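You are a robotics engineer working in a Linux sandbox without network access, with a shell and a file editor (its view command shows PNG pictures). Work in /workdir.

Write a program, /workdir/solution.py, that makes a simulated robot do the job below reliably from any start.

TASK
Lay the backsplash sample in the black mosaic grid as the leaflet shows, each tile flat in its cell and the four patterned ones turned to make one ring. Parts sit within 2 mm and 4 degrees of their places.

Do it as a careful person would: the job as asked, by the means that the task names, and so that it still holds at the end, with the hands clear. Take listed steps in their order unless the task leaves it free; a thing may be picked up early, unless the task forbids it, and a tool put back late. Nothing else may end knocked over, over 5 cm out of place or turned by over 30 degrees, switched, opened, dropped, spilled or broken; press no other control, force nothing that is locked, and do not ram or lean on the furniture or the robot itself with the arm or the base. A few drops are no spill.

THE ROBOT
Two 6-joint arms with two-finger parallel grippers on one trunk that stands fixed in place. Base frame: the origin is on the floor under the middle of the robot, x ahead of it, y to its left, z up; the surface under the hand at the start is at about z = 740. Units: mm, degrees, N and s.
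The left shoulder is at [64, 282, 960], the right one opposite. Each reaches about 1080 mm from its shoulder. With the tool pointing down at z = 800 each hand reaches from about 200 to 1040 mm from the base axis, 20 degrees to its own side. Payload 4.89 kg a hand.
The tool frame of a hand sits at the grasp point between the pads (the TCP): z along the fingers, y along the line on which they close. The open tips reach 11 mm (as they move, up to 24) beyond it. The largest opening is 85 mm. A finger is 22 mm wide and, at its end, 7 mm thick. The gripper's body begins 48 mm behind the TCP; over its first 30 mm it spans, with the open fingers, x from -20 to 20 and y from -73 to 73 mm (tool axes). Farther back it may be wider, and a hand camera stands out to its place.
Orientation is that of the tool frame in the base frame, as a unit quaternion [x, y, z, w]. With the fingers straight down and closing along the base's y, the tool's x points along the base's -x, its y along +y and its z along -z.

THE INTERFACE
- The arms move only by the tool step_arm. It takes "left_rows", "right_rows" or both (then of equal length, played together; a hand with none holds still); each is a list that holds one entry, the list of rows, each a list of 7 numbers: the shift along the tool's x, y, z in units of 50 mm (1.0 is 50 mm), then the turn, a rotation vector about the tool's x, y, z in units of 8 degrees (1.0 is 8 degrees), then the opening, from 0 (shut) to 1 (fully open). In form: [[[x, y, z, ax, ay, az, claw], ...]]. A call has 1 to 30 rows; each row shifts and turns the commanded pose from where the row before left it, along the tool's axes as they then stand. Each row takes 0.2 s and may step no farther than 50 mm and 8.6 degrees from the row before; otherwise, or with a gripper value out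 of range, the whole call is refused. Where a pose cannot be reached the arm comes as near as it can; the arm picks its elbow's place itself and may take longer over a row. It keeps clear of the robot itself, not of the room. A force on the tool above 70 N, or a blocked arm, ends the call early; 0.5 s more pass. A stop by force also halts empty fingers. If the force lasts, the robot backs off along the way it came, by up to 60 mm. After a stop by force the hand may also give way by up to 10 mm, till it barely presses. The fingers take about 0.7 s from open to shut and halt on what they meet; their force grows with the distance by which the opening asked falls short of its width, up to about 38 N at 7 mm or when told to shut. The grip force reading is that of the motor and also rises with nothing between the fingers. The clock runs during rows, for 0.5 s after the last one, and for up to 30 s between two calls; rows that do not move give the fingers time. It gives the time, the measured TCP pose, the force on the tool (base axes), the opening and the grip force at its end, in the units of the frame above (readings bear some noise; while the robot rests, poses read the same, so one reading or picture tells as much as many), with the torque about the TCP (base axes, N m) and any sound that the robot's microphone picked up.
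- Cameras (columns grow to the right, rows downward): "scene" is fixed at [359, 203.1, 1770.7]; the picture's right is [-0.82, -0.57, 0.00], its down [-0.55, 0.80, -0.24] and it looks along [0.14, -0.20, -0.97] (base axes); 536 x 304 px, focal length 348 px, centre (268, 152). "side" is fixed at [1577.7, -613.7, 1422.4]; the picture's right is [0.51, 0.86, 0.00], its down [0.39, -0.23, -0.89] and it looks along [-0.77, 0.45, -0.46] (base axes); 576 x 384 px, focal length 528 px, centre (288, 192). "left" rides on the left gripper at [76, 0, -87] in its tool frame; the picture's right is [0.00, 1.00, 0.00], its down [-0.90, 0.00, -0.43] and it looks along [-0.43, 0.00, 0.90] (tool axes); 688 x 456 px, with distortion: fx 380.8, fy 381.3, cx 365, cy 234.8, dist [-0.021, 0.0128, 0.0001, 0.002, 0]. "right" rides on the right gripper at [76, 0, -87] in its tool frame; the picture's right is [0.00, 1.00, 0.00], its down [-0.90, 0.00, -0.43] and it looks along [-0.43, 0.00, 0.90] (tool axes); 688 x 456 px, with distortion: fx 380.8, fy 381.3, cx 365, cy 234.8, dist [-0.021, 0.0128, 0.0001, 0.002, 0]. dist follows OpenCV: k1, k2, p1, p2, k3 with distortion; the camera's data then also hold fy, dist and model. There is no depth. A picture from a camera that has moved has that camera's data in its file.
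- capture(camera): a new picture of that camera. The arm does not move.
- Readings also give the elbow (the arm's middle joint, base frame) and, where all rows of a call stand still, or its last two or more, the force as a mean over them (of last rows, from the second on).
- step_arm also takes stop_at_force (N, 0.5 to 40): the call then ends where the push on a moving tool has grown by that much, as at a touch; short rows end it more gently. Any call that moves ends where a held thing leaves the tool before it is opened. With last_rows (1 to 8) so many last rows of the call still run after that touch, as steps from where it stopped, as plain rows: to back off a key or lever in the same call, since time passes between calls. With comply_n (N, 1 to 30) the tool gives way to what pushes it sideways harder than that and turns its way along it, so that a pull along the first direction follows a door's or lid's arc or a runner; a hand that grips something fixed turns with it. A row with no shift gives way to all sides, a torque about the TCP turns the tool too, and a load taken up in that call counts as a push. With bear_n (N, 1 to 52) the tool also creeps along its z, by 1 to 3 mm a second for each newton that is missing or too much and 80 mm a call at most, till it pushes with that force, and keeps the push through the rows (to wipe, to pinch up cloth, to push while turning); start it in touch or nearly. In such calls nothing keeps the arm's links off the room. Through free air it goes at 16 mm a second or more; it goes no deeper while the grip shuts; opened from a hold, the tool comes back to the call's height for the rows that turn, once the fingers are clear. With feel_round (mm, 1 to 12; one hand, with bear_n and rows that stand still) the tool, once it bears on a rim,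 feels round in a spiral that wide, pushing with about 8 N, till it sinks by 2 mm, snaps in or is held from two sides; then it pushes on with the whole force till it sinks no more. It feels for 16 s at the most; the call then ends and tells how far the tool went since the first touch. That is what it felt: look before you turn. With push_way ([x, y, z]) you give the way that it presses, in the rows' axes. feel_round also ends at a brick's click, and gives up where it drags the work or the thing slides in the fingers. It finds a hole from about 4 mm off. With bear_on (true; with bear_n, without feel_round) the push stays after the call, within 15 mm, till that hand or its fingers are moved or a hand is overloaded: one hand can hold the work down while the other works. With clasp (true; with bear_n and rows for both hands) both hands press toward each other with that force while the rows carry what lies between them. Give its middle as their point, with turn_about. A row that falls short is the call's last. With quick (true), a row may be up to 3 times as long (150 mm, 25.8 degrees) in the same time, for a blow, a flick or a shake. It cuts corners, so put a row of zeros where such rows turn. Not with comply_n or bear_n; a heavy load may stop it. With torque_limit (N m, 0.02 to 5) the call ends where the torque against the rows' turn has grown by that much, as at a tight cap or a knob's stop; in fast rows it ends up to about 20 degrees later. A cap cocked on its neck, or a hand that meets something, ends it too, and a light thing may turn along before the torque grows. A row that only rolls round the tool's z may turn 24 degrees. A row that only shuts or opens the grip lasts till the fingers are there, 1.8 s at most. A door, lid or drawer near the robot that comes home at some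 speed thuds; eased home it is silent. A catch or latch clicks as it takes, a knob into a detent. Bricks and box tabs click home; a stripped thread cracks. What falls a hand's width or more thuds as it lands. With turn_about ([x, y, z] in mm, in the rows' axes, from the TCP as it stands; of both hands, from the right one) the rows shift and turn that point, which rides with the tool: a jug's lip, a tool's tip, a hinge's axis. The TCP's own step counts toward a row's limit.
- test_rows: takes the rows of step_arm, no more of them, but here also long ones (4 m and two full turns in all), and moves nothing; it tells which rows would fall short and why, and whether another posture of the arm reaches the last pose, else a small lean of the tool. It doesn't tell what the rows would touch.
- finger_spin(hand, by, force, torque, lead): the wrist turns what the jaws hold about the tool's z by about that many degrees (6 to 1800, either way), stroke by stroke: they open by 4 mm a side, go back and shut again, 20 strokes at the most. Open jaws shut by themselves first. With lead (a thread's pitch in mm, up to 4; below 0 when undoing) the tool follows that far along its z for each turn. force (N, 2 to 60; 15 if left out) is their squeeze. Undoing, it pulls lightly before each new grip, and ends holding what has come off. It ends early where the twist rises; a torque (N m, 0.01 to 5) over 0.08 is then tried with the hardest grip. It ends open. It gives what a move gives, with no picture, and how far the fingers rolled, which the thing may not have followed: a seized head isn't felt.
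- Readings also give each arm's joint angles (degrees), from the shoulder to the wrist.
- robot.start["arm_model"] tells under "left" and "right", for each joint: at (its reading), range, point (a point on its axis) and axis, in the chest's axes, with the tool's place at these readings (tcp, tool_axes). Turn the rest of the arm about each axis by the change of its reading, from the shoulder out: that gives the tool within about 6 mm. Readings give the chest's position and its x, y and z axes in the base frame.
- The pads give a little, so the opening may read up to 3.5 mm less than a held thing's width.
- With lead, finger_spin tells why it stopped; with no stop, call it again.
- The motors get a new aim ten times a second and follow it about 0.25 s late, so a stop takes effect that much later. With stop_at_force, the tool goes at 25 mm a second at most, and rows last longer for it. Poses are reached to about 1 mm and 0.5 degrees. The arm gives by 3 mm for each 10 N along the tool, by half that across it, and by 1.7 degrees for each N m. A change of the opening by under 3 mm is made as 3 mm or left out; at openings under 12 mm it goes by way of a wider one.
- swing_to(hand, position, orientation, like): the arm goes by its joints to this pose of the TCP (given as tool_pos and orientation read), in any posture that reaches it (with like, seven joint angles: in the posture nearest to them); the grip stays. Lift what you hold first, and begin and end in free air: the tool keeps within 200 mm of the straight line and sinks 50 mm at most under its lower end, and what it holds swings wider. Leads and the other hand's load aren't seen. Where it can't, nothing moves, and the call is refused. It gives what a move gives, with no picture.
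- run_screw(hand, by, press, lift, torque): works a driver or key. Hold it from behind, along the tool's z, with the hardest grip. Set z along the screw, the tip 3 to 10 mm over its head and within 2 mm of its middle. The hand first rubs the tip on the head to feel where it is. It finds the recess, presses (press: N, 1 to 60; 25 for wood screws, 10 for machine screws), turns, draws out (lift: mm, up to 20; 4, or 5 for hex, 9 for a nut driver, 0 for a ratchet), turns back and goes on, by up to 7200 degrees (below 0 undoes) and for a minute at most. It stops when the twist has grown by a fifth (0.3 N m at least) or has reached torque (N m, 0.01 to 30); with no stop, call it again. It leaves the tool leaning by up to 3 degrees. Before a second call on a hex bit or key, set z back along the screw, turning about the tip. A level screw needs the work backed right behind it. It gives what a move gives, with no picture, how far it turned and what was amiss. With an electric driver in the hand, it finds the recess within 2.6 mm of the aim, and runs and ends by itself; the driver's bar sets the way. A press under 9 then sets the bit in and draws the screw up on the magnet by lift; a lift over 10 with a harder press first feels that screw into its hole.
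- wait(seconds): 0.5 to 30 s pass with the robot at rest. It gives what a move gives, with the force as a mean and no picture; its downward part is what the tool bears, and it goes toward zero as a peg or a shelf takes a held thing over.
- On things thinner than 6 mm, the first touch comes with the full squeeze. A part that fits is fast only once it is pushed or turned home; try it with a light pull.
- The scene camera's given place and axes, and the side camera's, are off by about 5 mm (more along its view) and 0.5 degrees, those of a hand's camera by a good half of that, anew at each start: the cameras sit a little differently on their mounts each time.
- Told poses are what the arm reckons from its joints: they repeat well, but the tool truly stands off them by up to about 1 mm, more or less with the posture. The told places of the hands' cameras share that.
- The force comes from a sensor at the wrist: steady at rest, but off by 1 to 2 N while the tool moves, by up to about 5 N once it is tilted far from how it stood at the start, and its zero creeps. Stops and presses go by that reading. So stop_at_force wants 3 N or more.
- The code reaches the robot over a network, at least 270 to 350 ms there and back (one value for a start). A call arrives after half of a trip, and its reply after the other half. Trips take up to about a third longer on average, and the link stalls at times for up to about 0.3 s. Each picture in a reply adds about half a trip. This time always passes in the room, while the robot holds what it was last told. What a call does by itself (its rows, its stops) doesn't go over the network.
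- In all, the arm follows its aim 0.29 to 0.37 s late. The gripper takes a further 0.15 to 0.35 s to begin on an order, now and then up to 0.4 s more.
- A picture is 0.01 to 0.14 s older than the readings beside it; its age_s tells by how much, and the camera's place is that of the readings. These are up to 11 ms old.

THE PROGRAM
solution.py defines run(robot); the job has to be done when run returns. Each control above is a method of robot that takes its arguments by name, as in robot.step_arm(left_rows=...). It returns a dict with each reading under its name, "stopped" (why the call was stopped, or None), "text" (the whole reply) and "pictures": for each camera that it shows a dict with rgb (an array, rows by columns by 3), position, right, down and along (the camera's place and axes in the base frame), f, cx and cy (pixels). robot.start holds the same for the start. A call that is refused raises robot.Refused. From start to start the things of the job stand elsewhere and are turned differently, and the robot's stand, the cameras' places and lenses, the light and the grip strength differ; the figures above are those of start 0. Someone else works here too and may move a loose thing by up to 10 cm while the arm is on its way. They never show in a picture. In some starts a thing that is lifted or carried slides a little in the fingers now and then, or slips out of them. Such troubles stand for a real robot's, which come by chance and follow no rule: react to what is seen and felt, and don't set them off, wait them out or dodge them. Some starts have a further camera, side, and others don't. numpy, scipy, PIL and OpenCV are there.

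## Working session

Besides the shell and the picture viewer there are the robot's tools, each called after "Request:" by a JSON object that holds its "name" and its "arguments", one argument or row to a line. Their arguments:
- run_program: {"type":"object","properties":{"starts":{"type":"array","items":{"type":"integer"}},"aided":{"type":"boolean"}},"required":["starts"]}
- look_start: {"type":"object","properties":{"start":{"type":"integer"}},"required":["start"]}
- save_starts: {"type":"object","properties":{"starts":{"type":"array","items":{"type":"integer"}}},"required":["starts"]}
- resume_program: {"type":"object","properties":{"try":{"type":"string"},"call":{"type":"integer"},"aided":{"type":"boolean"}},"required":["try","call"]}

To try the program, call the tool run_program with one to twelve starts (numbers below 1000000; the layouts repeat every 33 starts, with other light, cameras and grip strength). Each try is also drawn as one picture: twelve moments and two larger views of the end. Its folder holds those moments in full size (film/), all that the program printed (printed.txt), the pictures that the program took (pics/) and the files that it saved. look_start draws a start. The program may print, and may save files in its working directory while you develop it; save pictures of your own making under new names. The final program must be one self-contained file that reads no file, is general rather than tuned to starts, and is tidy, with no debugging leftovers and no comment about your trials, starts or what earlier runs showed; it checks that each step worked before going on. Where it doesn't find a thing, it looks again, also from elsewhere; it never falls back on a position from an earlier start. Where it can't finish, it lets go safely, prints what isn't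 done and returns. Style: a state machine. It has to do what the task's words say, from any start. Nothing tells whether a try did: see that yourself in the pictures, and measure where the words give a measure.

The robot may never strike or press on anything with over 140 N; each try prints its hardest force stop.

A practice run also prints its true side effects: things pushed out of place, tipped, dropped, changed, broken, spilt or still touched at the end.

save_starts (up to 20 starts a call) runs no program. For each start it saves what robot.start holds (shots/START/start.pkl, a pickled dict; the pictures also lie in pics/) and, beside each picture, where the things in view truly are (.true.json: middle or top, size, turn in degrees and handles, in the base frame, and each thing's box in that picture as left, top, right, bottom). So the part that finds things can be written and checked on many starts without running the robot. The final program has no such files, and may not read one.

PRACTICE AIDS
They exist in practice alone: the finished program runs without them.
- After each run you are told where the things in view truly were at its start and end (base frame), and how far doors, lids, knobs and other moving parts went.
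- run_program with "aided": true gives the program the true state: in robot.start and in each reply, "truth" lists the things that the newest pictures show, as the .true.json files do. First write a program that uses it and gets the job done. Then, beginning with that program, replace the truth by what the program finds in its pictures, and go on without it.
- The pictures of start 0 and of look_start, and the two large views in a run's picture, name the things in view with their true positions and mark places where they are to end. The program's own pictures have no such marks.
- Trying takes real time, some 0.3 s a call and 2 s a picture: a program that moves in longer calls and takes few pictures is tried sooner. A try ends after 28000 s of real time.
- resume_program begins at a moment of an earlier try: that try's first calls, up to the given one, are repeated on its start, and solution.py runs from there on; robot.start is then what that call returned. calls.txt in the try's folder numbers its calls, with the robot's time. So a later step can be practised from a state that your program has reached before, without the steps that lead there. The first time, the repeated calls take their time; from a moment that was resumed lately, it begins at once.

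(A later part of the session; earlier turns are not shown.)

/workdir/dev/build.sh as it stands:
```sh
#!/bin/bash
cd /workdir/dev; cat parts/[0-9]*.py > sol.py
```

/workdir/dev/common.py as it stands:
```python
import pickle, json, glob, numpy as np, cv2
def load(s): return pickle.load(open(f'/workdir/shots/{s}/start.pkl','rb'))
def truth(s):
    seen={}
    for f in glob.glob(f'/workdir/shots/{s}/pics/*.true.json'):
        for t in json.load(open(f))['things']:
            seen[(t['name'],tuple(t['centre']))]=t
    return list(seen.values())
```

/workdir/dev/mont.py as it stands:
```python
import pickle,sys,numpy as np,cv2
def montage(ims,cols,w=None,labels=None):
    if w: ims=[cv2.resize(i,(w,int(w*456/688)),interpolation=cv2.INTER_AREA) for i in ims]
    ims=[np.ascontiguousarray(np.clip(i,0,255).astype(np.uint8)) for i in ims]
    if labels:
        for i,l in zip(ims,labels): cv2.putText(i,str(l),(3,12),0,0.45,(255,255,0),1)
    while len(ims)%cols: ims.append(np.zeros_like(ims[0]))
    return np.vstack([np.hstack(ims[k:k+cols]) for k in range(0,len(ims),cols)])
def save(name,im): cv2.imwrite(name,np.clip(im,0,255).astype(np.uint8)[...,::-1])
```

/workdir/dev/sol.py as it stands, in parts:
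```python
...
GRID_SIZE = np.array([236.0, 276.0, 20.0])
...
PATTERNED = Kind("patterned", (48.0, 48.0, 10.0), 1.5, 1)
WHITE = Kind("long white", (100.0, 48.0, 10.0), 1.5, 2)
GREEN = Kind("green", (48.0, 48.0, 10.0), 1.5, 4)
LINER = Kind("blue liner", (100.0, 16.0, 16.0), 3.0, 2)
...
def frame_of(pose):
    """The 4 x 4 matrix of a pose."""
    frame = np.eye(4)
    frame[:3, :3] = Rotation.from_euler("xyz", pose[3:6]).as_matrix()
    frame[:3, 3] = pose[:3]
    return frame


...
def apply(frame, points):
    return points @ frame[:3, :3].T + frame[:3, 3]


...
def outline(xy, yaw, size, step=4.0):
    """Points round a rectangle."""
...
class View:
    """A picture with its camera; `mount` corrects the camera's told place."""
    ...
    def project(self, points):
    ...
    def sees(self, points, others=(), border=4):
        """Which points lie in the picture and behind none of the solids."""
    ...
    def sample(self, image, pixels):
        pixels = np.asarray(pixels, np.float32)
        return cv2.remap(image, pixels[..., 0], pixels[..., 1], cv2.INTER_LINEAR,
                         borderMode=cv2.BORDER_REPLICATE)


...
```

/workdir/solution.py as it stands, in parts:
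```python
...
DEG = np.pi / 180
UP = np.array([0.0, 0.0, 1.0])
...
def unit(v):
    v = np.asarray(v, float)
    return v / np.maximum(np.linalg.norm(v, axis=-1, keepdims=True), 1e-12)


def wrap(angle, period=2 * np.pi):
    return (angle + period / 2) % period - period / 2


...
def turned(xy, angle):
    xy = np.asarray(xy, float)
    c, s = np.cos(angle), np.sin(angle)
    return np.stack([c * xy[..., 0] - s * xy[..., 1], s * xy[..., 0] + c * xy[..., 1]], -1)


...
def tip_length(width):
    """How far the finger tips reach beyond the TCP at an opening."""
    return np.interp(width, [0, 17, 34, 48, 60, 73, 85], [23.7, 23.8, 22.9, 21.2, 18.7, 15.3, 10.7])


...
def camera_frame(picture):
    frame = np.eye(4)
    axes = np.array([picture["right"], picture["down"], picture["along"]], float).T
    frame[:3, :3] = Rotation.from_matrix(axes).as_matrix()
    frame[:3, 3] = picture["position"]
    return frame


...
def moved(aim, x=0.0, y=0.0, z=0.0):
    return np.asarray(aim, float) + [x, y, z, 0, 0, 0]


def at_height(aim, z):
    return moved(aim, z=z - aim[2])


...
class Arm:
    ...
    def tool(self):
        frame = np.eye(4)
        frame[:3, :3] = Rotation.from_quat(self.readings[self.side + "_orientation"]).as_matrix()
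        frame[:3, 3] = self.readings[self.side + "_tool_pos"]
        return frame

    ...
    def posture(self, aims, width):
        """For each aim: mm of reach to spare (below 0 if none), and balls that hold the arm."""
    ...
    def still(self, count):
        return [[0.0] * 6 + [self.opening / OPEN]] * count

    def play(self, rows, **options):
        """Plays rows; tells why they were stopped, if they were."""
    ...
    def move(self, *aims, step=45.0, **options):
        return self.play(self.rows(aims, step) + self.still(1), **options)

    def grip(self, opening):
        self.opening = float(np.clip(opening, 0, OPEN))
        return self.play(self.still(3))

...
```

View /workdir/dev/a.png

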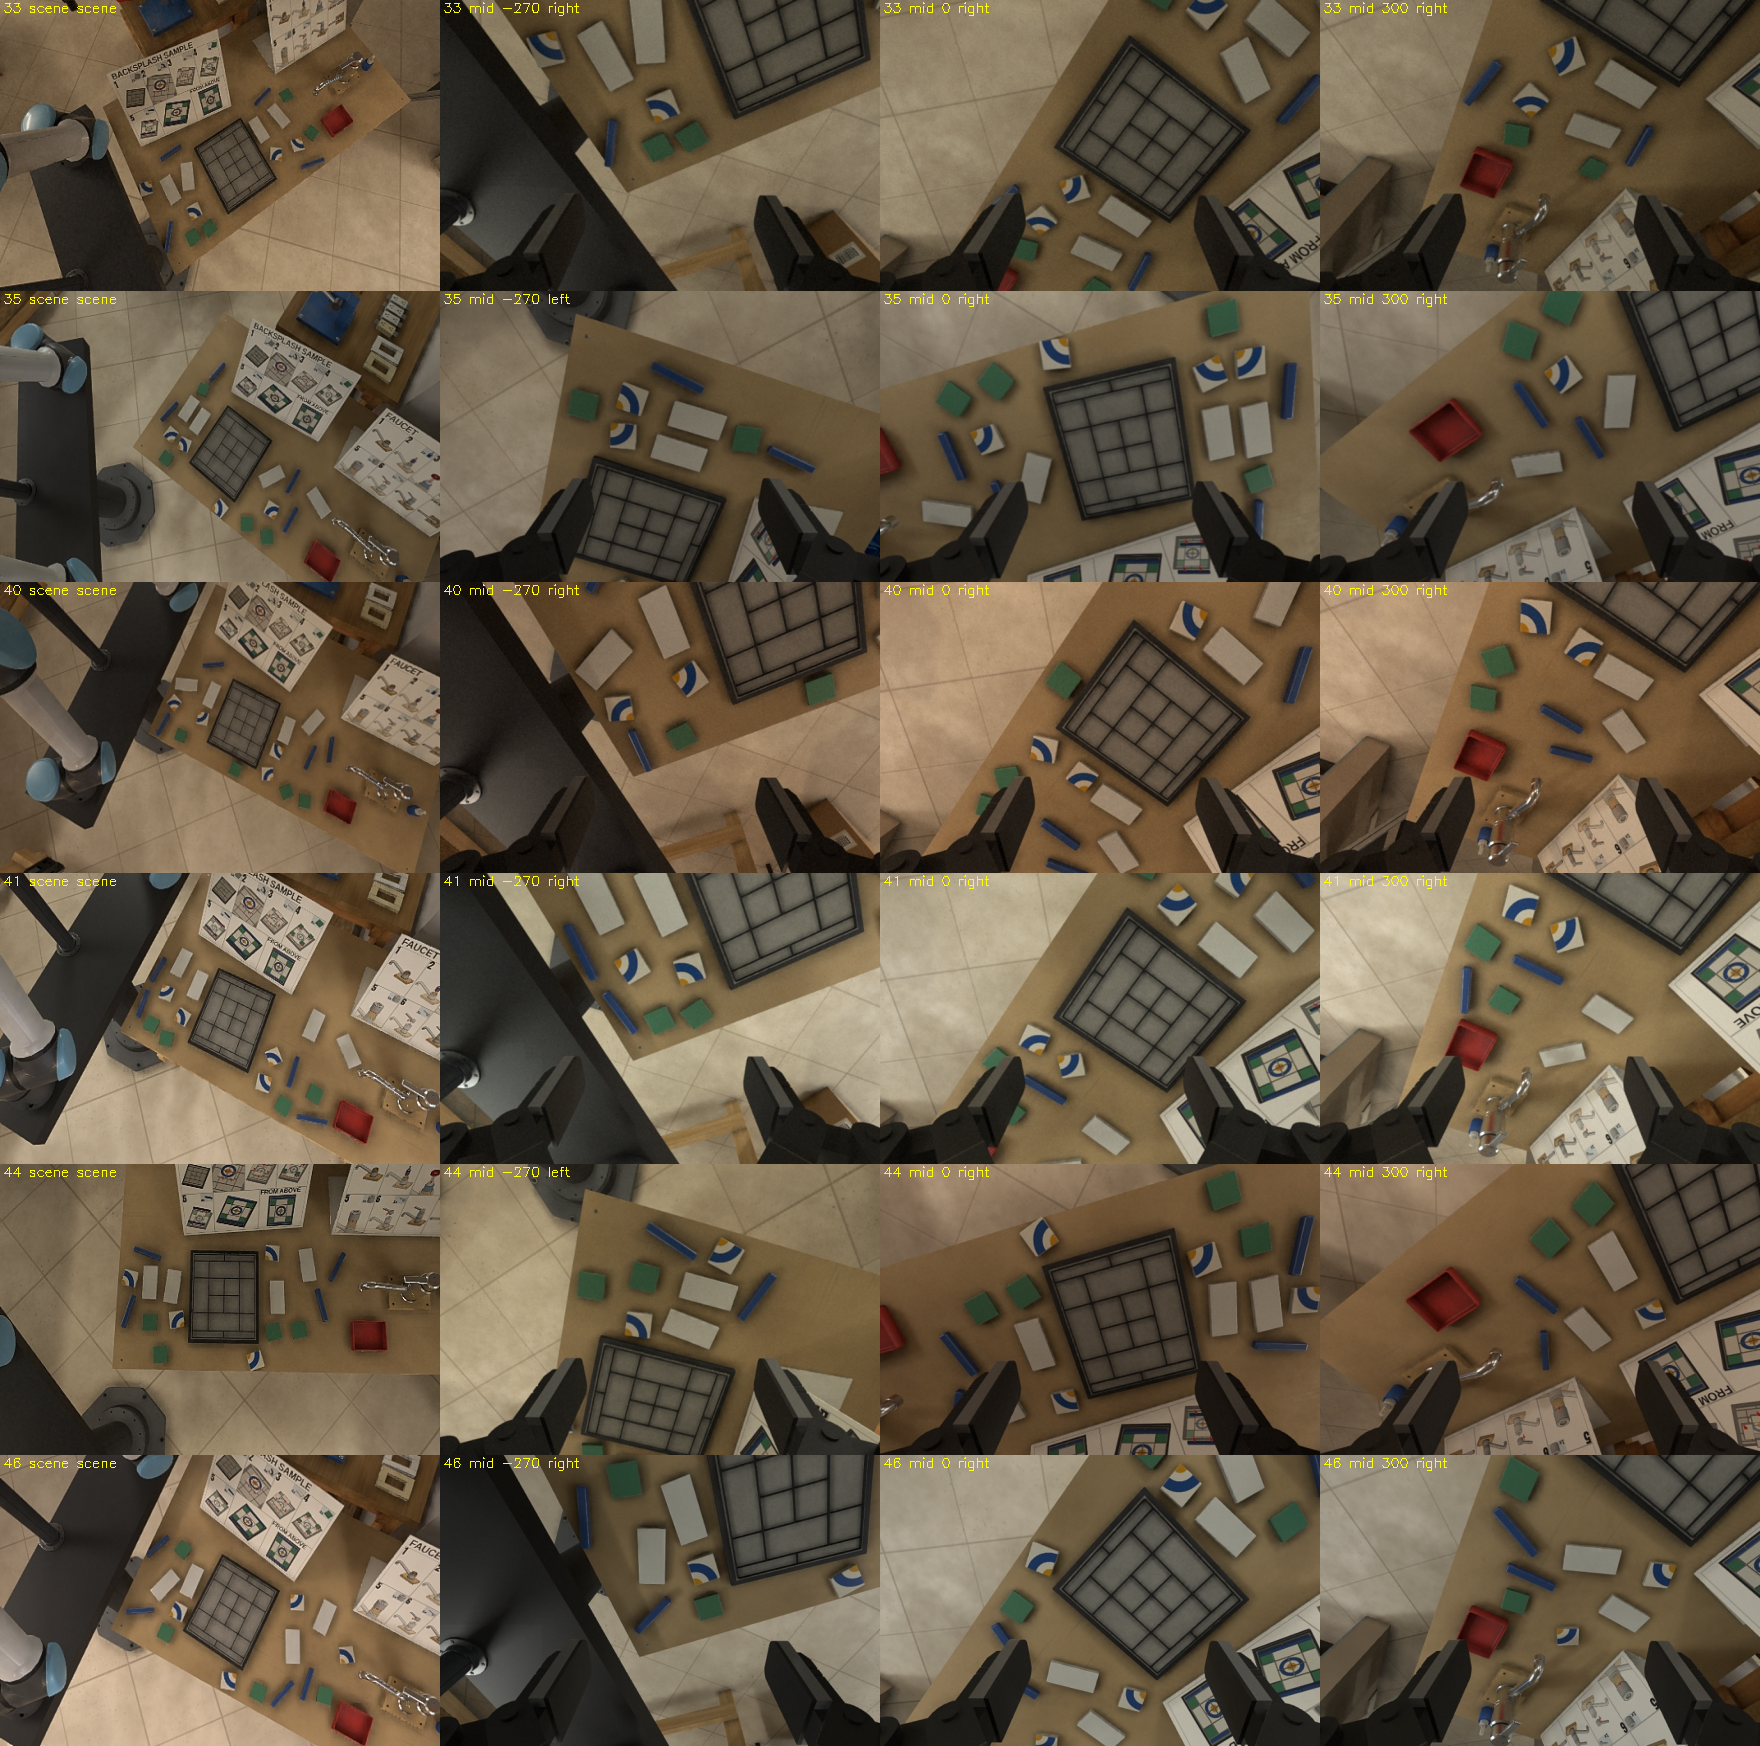

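```bash
cd /workdir/dev; cat > exp.sh <<'E'
#!/bin/bash
# usage: exp.sh file.py  -> solution.py = library parts + experiment
cd /workdir/dev; cat parts/[0-5]*.py $1 > ../solution.py
E
chmod +x exp.sh; cat > e_drag.py <<'E'

import pickle
def run(robot):
    readings=dict(robot.start); L,R=[Arm(robot,s,readings) for s in ('left','right')]; log=[]
    def T(a,name,xy):
        r=robot.capture(camera=a.side); p=r['pictures'][a.side]; log.append((name,a.side,p,camera_frame(p)@np.linalg.inv(a.lens),a.width,r['truth']))
        c=[t for t in r['truth'] if name in t['name']]
        t=min(c,key=lambda t:np.linalg.norm(np.array(t['centre'][:2])-xy)); return np.array([*t['centre'],t['yaw'],t['tilt']])
    for a,s in ((L,1),(R,-1)): a.move(at_height(a.aim,1150)); 
    L.move(np.array([330,520,1240,0,0,0]))
    def drag(a,name,xy,lean,n,dist,width=0,off=0):
        xy=np.array(xy,float); e=unit(xy-a.base[:2]); yaw=np.arctan2(e[1],e[0])
        a.grip(width)
        z=np.r_[e*np.sin(lean),-np.cos(lean)]
        tip=np.r_[xy+e*off,750+11*np.sin(lean)+8]
        aim=np.r_[tip-z*tip_length(width),e*lean,yaw]
        sp=a.posture(aim[None],width)[0]
        a.move(at_height(aim,max(900,a.aim[2])),moved(aim,z=40)); t0=T(a,name,xy)
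        a.move(aim); f0=a.force
        s=a.move(moved(aim,z=-14),step=2,stop_at_force=3); z1=a.aim[2]-aim[2]; f1=a.force-f0
        rows=a.rows([moved(a.aim,*(-e*dist))],6)
        s2=a.play(rows,bear_n=n,push_way=[float(v) for v in -UP@a.tool[:3,:3]]) if n else a.play(rows)
        f2=a.force-f0; d=a.aim[:3]-aim[:3]
        a.move(moved(a.aim,z=50)); t1=T(a,name,xy-e*dist)
        print(name,round(lean/DEG),n,'spare',sp.round(),'touch',round(z1,1),f1.round(1),'drag',s2,f2.round(1),d.round(1),'tile',t1-t0)
    drag(R,'patterned',(762,-18),0,4,25)
    drag(R,'green',(941,-30),30*DEG,4,25)
    drag(R,'white',(860,100),30*DEG,8,25)
    drag(R,'blue',(871,-126),30*DEG,4,40)
    # the grid
    a=R; a.grip(60)
    g=np.array([594,42.]); a.move(np.r_[g+[0,-60],950,0,0,90*DEG]); t0=T(a,'grid',g); print(t0)
    yaw=wrap(t0[3]*DEG,np.pi); v=turned([0,1],yaw); P=t0[:2]-v*80
    aim=np.r_[P,755.4+tip_length(60)+8,0,0,yaw+90*DEG]
    a.move(moved(aim,z=30),aim); f0=a.force
    a.move(moved(aim,z=-12),step=2,stop_at_force=3); print('touch',a.aim[2]-tip_length(60),a.force-f0)
    a.move(moved(a.aim,z=1.5)); print(a.aim[2]-tip_length(60),a.force-f0)
    for k in range(3):
        s=a.move(moved(a.aim,*(-v*20)),step=4,stop_at_force=25); print('pull',s,(a.force-f0).round(1),a.aim[:3].round(1))
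    a.move(moved(a.aim,*(v*3)),moved(a.aim,z=80)); t1=T(a,'grid',g); print(t1)
    a.grip(85); P=t1[:2]-v*(138+11+8); aim=np.r_[P,744+tip_length(85),0,0,yaw+90*DEG]
    a.move(at_height(aim,830),aim); f0=a.force
    for k in range(3):
        s=a.move(moved(a.aim,*(v*18)),step=4,stop_at_force=25); print('push',s,(a.force-f0).round(1),a.aim[:3].round(1))
    a.move(moved(a.aim,*(-v*5)),moved(a.aim,z=120)); t1=T(a,'grid',g); print(t1)
    pickle.dump(log,open('log.pkl','wb'))
E
./exp.sh e_drag.py
```

```text
(no output)
```

Request:
{"name": "run_program", "arguments": {
  "starts": [0],
  "aided": true
}}

```text
start 0: the program ran to its end; ended at 92 s after 53 calls; force stops 0; side effects: none; picture: runs/010_start0/film.png
truly, at the start (base frame, mm): mosaic grid middle [594.0, 42.0, 750.0], turned 0.0 degrees; patterned tile middle [370.0, -16.0, 745.0], turned -4.0 degrees; long white tile middle [405.0, 104.0, 745.0], turned 67.0 degrees; green tile middle [391.0, -95.0, 745.0], turned -83.0 degrees; blue liner tile middle [246.0, -37.0, 748.0], turned 52.0 degrees; patterned tile middle [762.0, -18.0, 745.0], turned 53.0 degrees; long white tile middle [754.0, 98.0, 745.0], turned 90.0 degrees; green tile middle [941.0, -30.0, 745.0], turned 108.0 degrees; blue liner tile middle [871.0, -126.0, 748.0], turned 165.0 degrees; patterned tile middle [241.0, 152.0, 745.0], turned 165.0 degrees; long white tile middle [323.0, 98.0, 745.0], turned 90.0 degrees; green tile middle [323.0, -86.0, 745.0], turned 0.0 degrees; blue liner tile middle [386.0, 215.0, 748.0], turned 1.0 degrees; patterned tile middle [860.0, -37.0, 745.0], turned 163.0 degrees; long white tile middle [860.0, 100.0, 745.0], turned 97.0 degrees; green tile middle [941.0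, 154.0, 745.0], turned 88.0 degrees
truly, at the end (base frame, mm): mosaic grid middle [594.0, 79.0, 750.0], turned 0.0 degrees; patterned tile middle [370.0, -16.0, 745.0], turned -4.0 degrees; long white tile middle [405.0, 104.0, 745.0], turned 67.0 degrees; green tile middle [391.0, -95.0, 745.0], turned -83.0 degrees; blue liner tile middle [246.0, -37.0, 748.0], turned 52.0 degrees; patterned tile middle [746.0, -27.0, 745.0], turned 53.0 degrees; long white tile middle [754.0, 98.0, 745.0], turned 90.0 degrees; green tile middle [920.0, -40.0, 745.0], turned 108.0 degrees; blue liner tile middle [836.0, -137.0, 748.0], turned 165.0 degrees; patterned tile middle [241.0, 152.0, 745.0], turned 165.0 degrees; long white tile middle [323.0, 98.0, 745.0], turned 90.0 degrees; green tile middle [323.0, -86.0, 745.0], turned 0.0 degrees; blue liner tile middle [386.0, 215.0, 748.0], turned 1.0 degrees; patterned tile middle [860.0, -37.0, 745.0], turned 163.0 degrees; long white tile middle [843.0, 87.0, 745.0], turned 90.0 degrees; green tile middle [941.0, 154.0, 745.0], turned 88.0 degrees
patterned 0 4 spare [116.] touch -7.9 [-0.2 -0.3  0.7] drag None [2.2 1.2 3.9] [-20.6 -11.7  -8. ] tile [-17.  -9.   0.   0.   0.]
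green 30 4 spare [84.] touch -8.0 [0.5 0.  1. ] drag None [2.5 1.8 5.5] [-22.   -9.4  -8. ] tile [-21. -10.   0.   0.   0.]
white 30 8 spare [93.] touch -8.1 [-0.3  0.   0.6] drag None [4.  2.5 9.5] [-19.6 -12.2  -8. ] tile [-17. -13.   0.  -7.   0.]
blue 30 4 spare [186.] touch -1.9 [-0.2 -0.1  1. ] drag None [3.2 0.  7. ] [-36.1 -13.4  -1.7] tile [-35. -11.   0.   0.   0.]
[594.  42. 750.   0.   0.]
touch 755.6999999999999 [-0.3 -0.5  0.5]
757.4 [ 0.  -0.3 -0.3]
pull None [0.5 9.6 3.4] [594.6 -54.4 778.4]
pull None [0.  4.3 4.3] [594.1 -76.2 778.5]
pull None [0.2 3.  5.7] [594.6 -96.7 778.7]
[594.  36. 750.   0.   0.]
push None [-1.1 -9.3  3.1] [ 593.9 -105.2  755.2]
push None [ 0.1 -7.8  1.5] [593.7 -87.6 755. ]
push None [-0.7 -7.5  0.4] [594.2 -69.4 755.3]
[594.  79. 750.   0.   0.]
```

```bash
cd /workdir/dev
cat > e_drag.py <<'E'

import pickle
def run(robot):
    readings=dict(robot.start); L,R=[Arm(robot,s,readings) for s in ('left','right')]; log=[]
    def T(a,name,xy):
        r=robot.capture(camera=a.side); p=r['pictures'][a.side]; log.append((name,a.side,p,camera_frame(p)@np.linalg.inv(a.lens),a.width,r['truth']))
        c=[t for t in r['truth'] if name in t['name']]
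        t=min(c,key=lambda t:np.linalg.norm(np.array(t['centre'][:2])-xy)); return np.array([*t['centre'],t['yaw'],t['tilt']])
    for a,s in ((L,1),(R,-1)): a.move(at_height(a.aim,1150)); 
    L.move(np.array([330,520,1240,0,0,0]))
    a=R; g=np.array([594,42.])
    for w,n,dy in ((60,12,0),(60,18,90*DEG)):
        a.grip(w)
        a.move(np.r_[g+[0,-60],950,0,0,90*DEG]); t0=T(a,'grid',g); print(t0)
        yaw=wrap(t0[3]*DEG,np.pi); v=turned([0,1],yaw); P=t0[:2]-v*86
        aim=np.r_[P,755.4+tip_length(w)+8,0,0,yaw+90*DEG]
        a.move(moved(aim,z=30),aim); f0=a.force
        a.move(moved(aim,z=-12),step=2,stop_at_force=3); print('touch',a.aim[2]-tip_length(w),a.force-f0)
        a.play(a.still(5),bear_n=n); print(a.aim[:3].round(1),a.force-f0)
        for k in range(2):
            s=a.play(a.rows([moved(a.aim,*(-v*20))],4),bear_n=n); print('pull',s,(a.force-f0).round(1),a.aim[:3].round(1),a.width)
        a.move(moved(a.aim,*(v*3),z=4),moved(a.aim,z=80)); t1=T(a,'grid',g); print(t1)
    a.grip(85); P=t1[:2]-v*(138+11+8); aim=np.r_[P,744+tip_length(85),0,0,yaw+90*DEG]
    a.move(at_height(aim,830),aim); f0=a.force
    s=a.move(moved(a.aim,*(v*(8+42-t1[1]))),step=4,stop_at_force=30); print('push',s,(a.force-f0).round(1),a.aim[:3].round(1))
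    a.move(moved(a.aim,*(-v*5)),moved(a.aim,z=120)); t1=T(a,'grid',g); print(t1)
    pickle.dump(log,open('log.pkl','wb'))
E
./exp.sh e_drag.py
```

```text
(no output)
```

Request:
{"name": "run_program", "arguments": {
  "starts": [0],
  "aided": true
}}

```text
start 0: the program ran to its end; ended at 54 s after 28 calls; force stops 1, the hardest at 70 N; side effects: none; picture: runs/011_start0/film.png
truly, at the start (base frame, mm): mosaic grid middle [594.0, 42.0, 750.0], turned 0.0 degrees; patterned tile middle [370.0, -16.0, 745.0], turned -4.0 degrees; long white tile middle [405.0, 104.0, 745.0], turned 67.0 degrees; green tile middle [391.0, -95.0, 745.0], turned -83.0 degrees; blue liner tile middle [246.0, -37.0, 748.0], turned 52.0 degrees; patterned tile middle [762.0, -18.0, 745.0], turned 53.0 degrees; long white tile middle [754.0, 98.0, 745.0], turned 90.0 degrees; green tile middle [941.0, -30.0, 745.0], turned 108.0 degrees; blue liner tile middle [871.0, -126.0, 748.0], turned 165.0 degrees; patterned tile middle [241.0, 152.0, 745.0], turned 165.0 degrees; long white tile middle [323.0, 98.0, 745.0], turned 90.0 degrees; green tile middle [323.0, -86.0, 745.0], turned 0.0 degrees; blue liner tile middle [386.0, 215.0, 748.0], turned 1.0 degrees; patterned tile middle [860.0, -37.0, 745.0], turned 163.0 degrees; long white tile middle [860.0, 100.0, 745.0], turned 97.0 degrees; green tile middle [941.0, 154.0, 745.0], turned 88.0 degrees
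truly, at the end (base frame, mm): mosaic grid middle [594.0, 38.0, 750.0], turned 0.0 degrees; patterned tile middle [370.0, -16.0, 745.0], turned -4.0 degrees; long white tile middle [405.0, 104.0, 745.0], turned 67.0 degrees; green tile middle [391.0, -95.0, 745.0], turned -83.0 degrees; blue liner tile middle [246.0, -37.0, 748.0], turned 52.0 degrees; patterned tile middle [762.0, -18.0, 745.0], turned 53.0 degrees; long white tile middle [754.0, 98.0, 745.0], turned 90.0 degrees; green tile middle [941.0, -30.0, 745.0], turned 108.0 degrees; blue liner tile middle [871.0, -126.0, 748.0], turned 165.0 degrees; patterned tile middle [241.0, 152.0, 745.0], turned 165.0 degrees; long white tile middle [323.0, 98.0, 745.0], turned 90.0 degrees; green tile middle [323.0, -86.0, 745.0], turned 0.0 degrees; blue liner tile middle [386.0, 215.0, 748.0], turned 1.0 degrees; patterned tile middle [860.0, -37.0, 745.0], turned 163.0 degrees; long white tile middle [860.0, 100.0, 745.0], turned 97.0 degrees; green tile middle [941.0, 154.0, 745.0], turned 88.0 degrees
[594.  42. 750.   0.   0.]
touch 755.5 [ 0.3 -0.3  1.4]
[594.3 -43.6 774.4] [ 1.4 -1.2 11.9]
pull None [-1.3  5.9 11. ] [594.3 -60.7 775.3] 57.2
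pull None [-1.8  5.4 17.7] [594.8 -80.8 773.8] 61.2
[594.  11. 750.   0.   0.]
[594.  11. 750.   0.   0.]
touch 755.9 [ 0.5 -0.5  0.9]
[595.4 -75.3 774.8] [-1.  -2.1 17.4]
pull stopped in row 5 (right hand): the held thing left the tool; the commanded pose is now the measured one [ 0.3 -1.1  3.7] [596.  -81.7 775. ] 57.6
pull stopped in row 5 (right hand): the force on the tool passed its limit at 70 N (the readings are from after the stop); the commanded pose is now the measured one [ 0.2 -2.1  4.1] [596.8 -85.6 775.2] 57.2
[594.   6. 750.   0.   0.]
push None [ 0.  -8.8  1.5] [ 594.5 -110.1  755.2]
[594.  38. 750.   0.   0.]
```

```bash
cd /workdir/dev
cat > e_drag.py <<'E'

import pickle
def run(robot):
    readings=dict(robot.start); L,R=[Arm(robot,s,readings) for s in ('left','right')]; log=[]
    def T(a,name,xy):
        r=robot.capture(camera=a.side)
        c=[t for t in r['truth'] if name in t['name']]
        t=min(c,key=lambda t:np.linalg.norm(np.array(t['centre'][:2])-xy)); return np.array([*t['centre'],t['yaw'],t['tilt']])
    for a,s in ((L,1),(R,-1)): a.move(at_height(a.aim,1150)); 
    L.move(np.array([330,520,1240,0,0,0]))
    a=R; g=np.array([594,42.])
    a.move(np.r_[g+[0,-60],950,0,0,90*DEG]); t0=T(a,'grid',g); print(t0)
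    for w,n,dy,at in ((0,8,0,86),(0,12,0,86),(0,10,90*DEG,90),(0,20,0,66),(0,28,0,66)):
        a.grip(w)
        yaw=wrap(t0[3]*DEG,np.pi); v=turned([0,1],yaw); P=t0[:2]-v*at
        aim=np.r_[P,755.4+tip_length(w)+8,0,0,yaw+90*DEG-dy]
        a.move(moved(aim,z=30),aim); f0=a.force
        a.move(moved(aim,z=-12),step=2,stop_at_force=3); print('--',w,n,round(dy/DEG),at,'touch',round(a.aim[2]-tip_length(w),1))
        a.play(a.still(5),bear_n=n); p0=a.aim
        for k in range(2):
            s=a.play(a.rows([moved(a.aim,*(-v*(15 if at>70 else 10)))],3),bear_n=n); print('pull',s,(a.force-f0).round(1),(a.aim-p0)[:3].round(1),a.width)
        a.move(moved(a.aim,*(v*3),z=6),moved(a.aim,z=80)); t1=T(a,'grid',g); print(t1-t0); t0=t1
        if t1[1]<5:
            a.grip(85); P=t1[:2]-v*(138+11+8); aim=np.r_[P,744+tip_length(85),0,0,yaw+90*DEG]
            a.move(at_height(aim,830),aim); f0=a.force
            s=a.move(moved(a.aim,*(v*(12+42-t1[1]))),step=4,stop_at_force=30)
            a.move(moved(a.aim,*(-v*5)),moved(a.aim,z=120)); t0=T(a,'grid',g); print('pushed',s,t0)
E
./exp.sh e_drag.py
```

```text
(no output)
```

Request:
{"name": "run_program", "arguments": {
  "starts": [0],
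  "aided": true
}}

```text
start 0: the program ran to its end; ended at 95 s after 50 calls; force stops 0; side effects: none; picture: runs/012_start0/film.png
truly, at the start (base frame, mm): mosaic grid middle [594.0, 42.0, 750.0], turned 0.0 degrees; patterned tile middle [370.0, -16.0, 745.0], turned -4.0 degrees; long white tile middle [405.0, 104.0, 745.0], turned 67.0 degrees; green tile middle [391.0, -95.0, 745.0], turned -83.0 degrees; blue liner tile middle [246.0, -37.0, 748.0], turned 52.0 degrees; patterned tile middle [762.0, -18.0, 745.0], turned 53.0 degrees; long white tile middle [754.0, 98.0, 745.0], turned 90.0 degrees; green tile middle [941.0, -30.0, 745.0], turned 108.0 degrees; blue liner tile middle [871.0, -126.0, 748.0], turned 165.0 degrees; patterned tile middle [241.0, 152.0, 745.0], turned 165.0 degrees; long white tile middle [323.0, 98.0, 745.0], turned 90.0 degrees; green tile middle [323.0, -86.0, 745.0], turned 0.0 degrees; blue liner tile middle [386.0, 215.0, 748.0], turned 1.0 degrees; patterned tile middle [860.0, -37.0, 745.0], turned 163.0 degrees; long white tile middle [860.0, 100.0, 745.0], turned 97.0 degrees; green tile middle [941.0, 154.0, 745.0], turned 88.0 degrees
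truly, at the end (base frame, mm): mosaic grid middle [593.0, 26.0, 750.0], turned 0.0 degrees; patterned tile middle [370.0, -16.0, 745.0], turned -4.0 degrees; long white tile middle [405.0, 104.0, 745.0], turned 67.0 degrees; green tile middle [391.0, -95.0, 745.0], turned -83.0 degrees; blue liner tile middle [246.0, -37.0, 748.0], turned 52.0 degrees; patterned tile middle [762.0, -18.0, 745.0], turned 53.0 degrees; long white tile middle [754.0, 98.0, 745.0], turned 90.0 degrees; green tile middle [941.0, -30.0, 745.0], turned 108.0 degrees; blue liner tile middle [871.0, -126.0, 748.0], turned 165.0 degrees; patterned tile middle [241.0, 152.0, 745.0], turned 165.0 degrees; long white tile middle [323.0, 98.0, 745.0], turned 90.0 degrees; green tile middle [323.0, -86.0, 745.0], turned 0.0 degrees; blue liner tile middle [386.0, 215.0, 748.0], turned 1.0 degrees; patterned tile middle [860.0, -37.0, 745.0], turned 163.0 degrees; long white tile middle [860.0, 100.0, 745.0], turned 97.0 degrees; green tile middle [941.0, 154.0, 745.0], turned 88.0 degrees
[594.  42. 750.   0.   0.]
-- 0 8 0 86 touch 755.7
pull None [-0.3 12.1  7.3] [ -0.1 -10.3   0.2] 0.0
pull None [-1.2 10.9 10. ] [ -0.5 -25.8   0. ] 0.0
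[ -1. -20.   0.   0.   0.]
-- 0 12 0 86 touch 755.7
pull None [-0.7 13.9 10.6] [  0.1 -10.1   0.2] 0.0
pull None [-2.1 13.4 13.4] [ -0.1 -25.2   0. ] 0.0
[  0. -21.   0.   0.   0.]
pushed None [593.  44. 750.   0.   0.]
-- 0 10 90 90 touch 755.5
pull None [-0.2 12.2  7. ] [ 0.3 -9.5  0.5] 0.0
pull None [-0.8 12.8 11.4] [  0.5 -25.    1.6] 0.0
[  0. -18.   0.   0.   0.]
-- 0 20 0 66 touch 755.9
pull None [-2.3 10.6 17.6] [ 0.4 -5.6  0. ] 0.0
pull None [-1.2 11.1 18.3] [  1.  -15.8  -0.1] 0.0
[0. 0. 0. 0. 0.]
-- 0 28 0 66 touch 755.7
pull None [-5.9 15.2 26.3] [ 0.3 -2.9  0.2] 0.0
pull None [-2.6 15.6 25.4] [  1.1 -13.2   0.1] 0.0
[0. 0. 0. 0. 0.]
```

```bash
cd /workdir/dev
cat > data.py <<'E'
import glob,pickle,re,numpy as np
import sol
from sol import *
from common import *
NAMES={'patterned tile':PATTERNED,'long white tile':WHITE,'green tile':GREEN,'blue liner tile':LINER}
def things(s):
    T=truth(s%33); g=[t for t in T if 'grid' in t['name']][0]
    P=lambda t:np.array([*t['centre'],0,0,t['yaw']*DEG])
    return P(g),[(NAMES[t['name']],P(t)) for t in T if t['name'] in NAMES]
def survey(f): return [(l[0],l[1],View(l[2],tool=l[3],width=l[4])) for l in pickle.load(open(f,'rb'))]
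def surveys():
    for f in sorted(glob.glob('../runs/009_*/log.pkl')+glob.glob('../runs/013_*/log.pkl')+glob.glob('../runs/014_*/log.pkl')):
        yield int(re.search(r'start(\d+)',f)[1]),survey(f)
def start_views(s):
    d=load(s); out=[]
    for n,p in d['pictures'].items():
        tool=None
        if n in('left','right'):
            tool=np.eye(4); tool[:3,:3]=Rotation.from_quat(d[n+'_orientation']).as_matrix(); tool[:3,3]=d[n+'_tool_pos']
        out.append(('start',n,View(p,tool=tool)))
    return out
E
./build.sh; python3 - <<'E'
from data import *
import matplotlib; matplotlib.use('Agg')
E
python3 - <<'E'
import sys; sys.path.insert(0,'/workdir/dev')
from data import *
rows={}
def feat(c,t):
    L=np.log(c+8)-np.log(t+8); return np.c_[L[:,1]-L[:,0],L[:,2]-L[:,0],L.mean(1)]
sets=[(s,V) for s,V in surveys()]+[(s,start_views(s)) for s in range(33)]
tabs=[]
for s,V in sets:
    g,T=things(s)
    for tag,side,v in V:
        if side in('scene','side') or tag.endswith(' 1') or tag.endswith(' 2'): continue
        ring=np.vstack([outline(g,g[5],GRID_SIZE[:2]+k) for k in (40,80)]); ring=np.c_[ring,np.full(len(ring),740)]
        ok=v.sees(ring)
        if ok.sum()<100: continue
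        t=np.median(v.sample(v.rgb,v.project(ring[ok])[None])[0],0); tabs.append(t)
        def add(n,P):
            ok=v.sees(P,border=12)
            if ok.all(): rows.setdefault(n,[]).append(np.median(feat(v.sample(v.rgb,v.project(P)[None])[0],t),0))
        for k,p in T:
            F=frame_of(p); h=k.size[2]/2; j=np.array([[0,0,0],[2,0,0],[0,2,0],[-2,0,0],[0,-2,0]])
            if k is PATTERNED:
                for n,xy in (('c--',(-18,-18)),('c++',(17,17)),('c+-',(18,-18)),('c-+',(-18,18)),('mid',(-2,-2))): add(n,apply(F,j+[*xy,h]))
            else: add(k.name,apply(F,j+[0,0,h]))
            o=outline(p,p[5],np.array(k.size[:2])+30); add('table',np.c_[o,np.full(len(o),740)])
        add('floor',apply(frame_of(g),np.array([[26,26,5],[-26,26,5],[26,-26,5],[-26,-26,5.]])))
np.set_printoptions(precision=2,suppress=True,linewidth=200)
for n,r in rows.items(): print(n,len(r),*[np.percentile(np.array(r)[:,k],[1,5,50,95,99]) for k in range(3)])
t=np.array(tabs); print(np.percentile(t,[0,5,50,95,100],axis=0)); print(np.percentile(np.log(t[:,1:]/t[:,:1]),[0,50,100],axis=0))
E
```

```text
c-- 326 [-0.2  -0.18 -0.14  0.05  0.11] [-1.35 -1.29 -0.76  0.15  0.29] [-0.35 -0.3  -0.12  0.36  0.48]
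c++ 323 [0.04 0.09 0.12 0.14 0.15] [0.13 0.26 0.33 0.37 0.39] [-0.06  0.26  0.47  0.61  0.67]
c+- 328 [0.02 0.08 0.21 0.67 0.72] [0.07 0.25 0.61 1.52 1.58] [-0.65 -0.57 -0.04  0.54  0.62]
c-+ 311 [0.01 0.07 0.2  0.66 0.72] [0.03 0.25 0.59 1.5  1.56] [-0.62 -0.56  0.03  0.52  0.61]
mid 326 [0.13 0.18 0.6  0.75 0.84] [0.35 0.52 1.4  1.61 1.68] [-0.68 -0.62 -0.48  0.38  0.59]
table 897 [-0.05 -0.02 -0.    0.02  0.03] [-0.09 -0.05 -0.01  0.05  0.1 ] [-0.2  -0.14  0.    0.16  0.22]
long white 324 [0.09 0.12 0.14 0.16 0.17] [0.31 0.34 0.39 0.42 0.43] [0.3  0.34 0.45 0.55 0.58]
green 319 [0.28 0.45 0.6  0.64 0.66] [0.51 0.55 0.64 0.69 0.7 ] [-0.41 -0.35 -0.23 -0.02  0.41]
blue liner 184 [0.13 0.22 0.45 0.54 0.58] [0.48 0.66 1.17 1.3  1.35] [-0.65 -0.58 -0.43 -0.04  0.28]
floor 65 [0.11 0.12 0.14 0.15 0.15] [0.32 0.33 0.37 0.39 0.4 ] [-0.05 -0.03  0.07  0.15  0.2 ]
[[ 80.93  61.66  38.01]
 [ 86.48  68.21  42.73]
 [104.83  82.84  54.97]
 [136.88 111.43  74.07]
 [155.27 127.37  85.5 ]]
[[-0.32 -0.81]
 [-0.23 -0.65]
 [-0.12 -0.48]]Traceback (most recent call last):
  File "<stdin>", line 2, in <module>
ModuleNotFoundError: No module named 'matplotlib'
```

```bash
cd /workdir/dev; python3 - <<'E'
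from mont import *
log=pickle.load(open('../runs/007_start4/log.pkl','rb'))+pickle.load(open('../runs/007_start10/log.pkl','rb'))
print([l[0] for l in log])
ims=[l[1]['rgb'][60:456,130:600] for l in log]
idx=np.linspace(0,len(ims)-1,9).astype(int)
save('a.png',montage([ims[i] for i in idx],3,None,[log[i][0] for i in idx]))
E
```

```text
['green depth 9.5 sq 30: dz 0.3 w 47.9 g 40.8 F [0.2, 0.3, 0.8] | lifted w 47.9 g 40.7 ', 'green depth 7.5 sq 30: dz 0.2 w 47.9 g 41.6 F [0.1, 0.3, 1.2] | lifted w 47.9 g 40.5 ', 'green depth 5.9 sq 30: dz 0.3 w 47.9 g 40.5 F [0.8, 0.0, 0.6] | lifted w 47.9 g 41.0 ', 'green depth 5.1 sq 3: dz 0.2 w 47.9 g 18.7 F [0.2, 0.8, 0.5] | lifted w 47.9 g 19.0 ', 'green depth 5.0 sq 30: dz 0.3 w 47.9 g 40.7 F [0.3, 0.4, 1.4] | lifted w 47.9 g 40.9 ', 'green depth 4.0 sq 3: dz 0.2 w 47.9 g 18.8 F [0.6, 0.3, 0.6] | lifted w 47.9 g 18.9 ', 'green depth 4.0 sq 30: dz 0.3 w 47.9 g 40.6 F [0.3, 0.7, 1.7] | lifted w 47.9 g 40.8 ', 'green depth 3.3 sq 3: dz 3.1 w 45.2 g 0.0 F [0.3, 0.3, 0.9] | lifted w 45.2 g 0.1 ', 'green depth 4.2 sq 30: dz 6.4 w 18.4 g 0.0 F [0.8, 0.3, 1.7] | lifted w 18.4 g 0.1 ', 'long depth 12.1 sq 30: dz 1.8 w 47.9 g 41.2 F [0.4, -0.8, 3.3] | lifted w 47.9 g 40.7 ', 'long depth 4.7 sq 3: dz 0.2 w 47.9 g 19.2 F [0.6, 0.4, 0.8] | lifted w 47.9 g 19.6 ', 'long depth 4.6 sq 30: dz 0.3 w 47.9 g 40.2 F [0.0, 0.3, 1.6] | lifted w 47.9 g 40.8 ', 'long depth 3.9 sq 3: dz 4.0 w 42.8 g 0.3 F [-0.3, -0.1, 2.8] | lifted w 45.6 g 0.1 ', 'long depth 6.7 sq 30: dz 0.4 w 47.9 g 41.2 F [-0.3, 0.5, 2.1] | lifted w 47.9 g 40.3 ', 'blue depth 9.4 sq 30: dz 0.1 w 16.0 g 41.1 F [0.6, 0.9, 1.0] | lifted w 16.0 g 41.0 ', 'blue depth 7.5 sq 30: dz 0.2 w 16.0 g 40.9 F [0.3, 0.7, 1.2] | lifted w 16.0 g 40.9 ', 'blue depth 6.2 sq 30: dz 0.1 w 16.0 g 40.8 F [-0.1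, 0.3, 1.1] | lifted w 16.0 g 40.3 ', 'blue depth 5.4 sq 3: dz 0.2 w 16.0 g 18.7 F [0.1, 0.2, 1.1] | lifted w 16.0 g 17.8 ', 'blue depth 4.9 sq 30: dz 0.1 w 16.0 g 40.5 F [0.3, 0.2, 0.5] | lifted w 16.0 g 40.8 ', 'green depth 9.0 sq 30: dz 0.2 w 48.0 g 24.5 F [-0.2, -0.2, 0.7] | lifted w 48.0 g 24.9 ', 'green depth 6.6 sq 30: dz 0.2 w 48.0 g 24.6 F [-1.0, -0.2, 0.7] | lifted w 48.0 g 24.9 ', 'green depth 6.1 sq 30: dz 0.1 w 48.0 g 24.4 F [-1.1, -0.3, 0.0] | lifted w 48.0 g 24.4 ', 'green depth 5.2 sq 3: dz 0.1 w 48.0 g 18.6 F [0.2, 0.2, 0.1] | lifted w 48.0 g 17.7 ', 'green depth 4.8 sq 30: dz 0.1 w 48.0 g 24.6 F [-0.3, 0.0, 0.6] | lifted w 48.0 g 24.9 ', 'green depth 4.0 sq 3: dz 0.1 w 48.0 g 19.4 F [-0.4, -0.8, -0.3] | lifted w 48.0 g 18.5 ', 'green depth 4.0 sq 30: dz 0.1 w 48.0 g 25.0 F [-1.0, 0.0, 0.0] | lifted w 19.2 g 0.1 stopped in row 5 (right hand): the held thing left', 'green depth 9.6 sq 3: dz 0.2 w 48.0 g 18.8 F [-0.2, 0.2, 0.5] | lifted w 48.0 g 18.5 ', 'green depth 3.0 sq 30: dz 5.8 w 18.5 g 0.1 F [-0.8, 0.0, 1.3] | lifted w 18.5 g 0.2 ', 'long depth 12.9 sq 30: dz 2.9 w 48.0 g 24.6 F [-2.6, -1.3, 5.4] | lifted w 48.0 g 24.3 ', 'long depth 6.8 sq 3: dz 0.0 w 48.0 g 19.1 F [-1.4, -0.1, -0.5] | lifted w 48.0 g 19.2 ', 'long depth 4.8 sq 30: dz 0.1 w 48.0 g 24.1 F [-0.7, 0.0, 0.4] | lifted w 48.0 g 25.2 ', 'long depth 4.0 sq 3: dz -0.1 w 48.0 g 19.6 F [-0.1, 0.4, -0.4] | lifted w 48.0 g 19.4 ', 'long depth 3.6 sq 30: dz 0.0 w 48.0 g 24.9 F [-1.1, -0.4, -0.3] | lifted w 48.0 g 25.2 ', 'blue depth 8.6 sq 30: dz 0.0 w 16.0 g 24.9 F [0.6, 0.0, 0.3] | lifted w 16.0 g 24.8 ', 'blue depth 7.2 sq 30: dz -0.1 w 16.0 g 24.1 F [-0.2, -0.3, -0.5] | lifted w 16.0 g 24.8 ', 'blue depth 6.0 sq 30: dz 0.1 w 16.0 g 24.5 F [0.6, -0.1, 0.0] | lifted w 16.0 g 24.8 ', 'blue depth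 5.0 sq 3: dz 0.0 w 16.0 g 18.6 F [0.3, 0.1, -0.7] | lifted w 16.0 g 19.8 ', 'blue depth 4.5 sq 30: dz 0.0 w 16.0 g 25.1 F [0.0, -0.3, -0.8] | lifted w 16.0 g 24.4 ']
```

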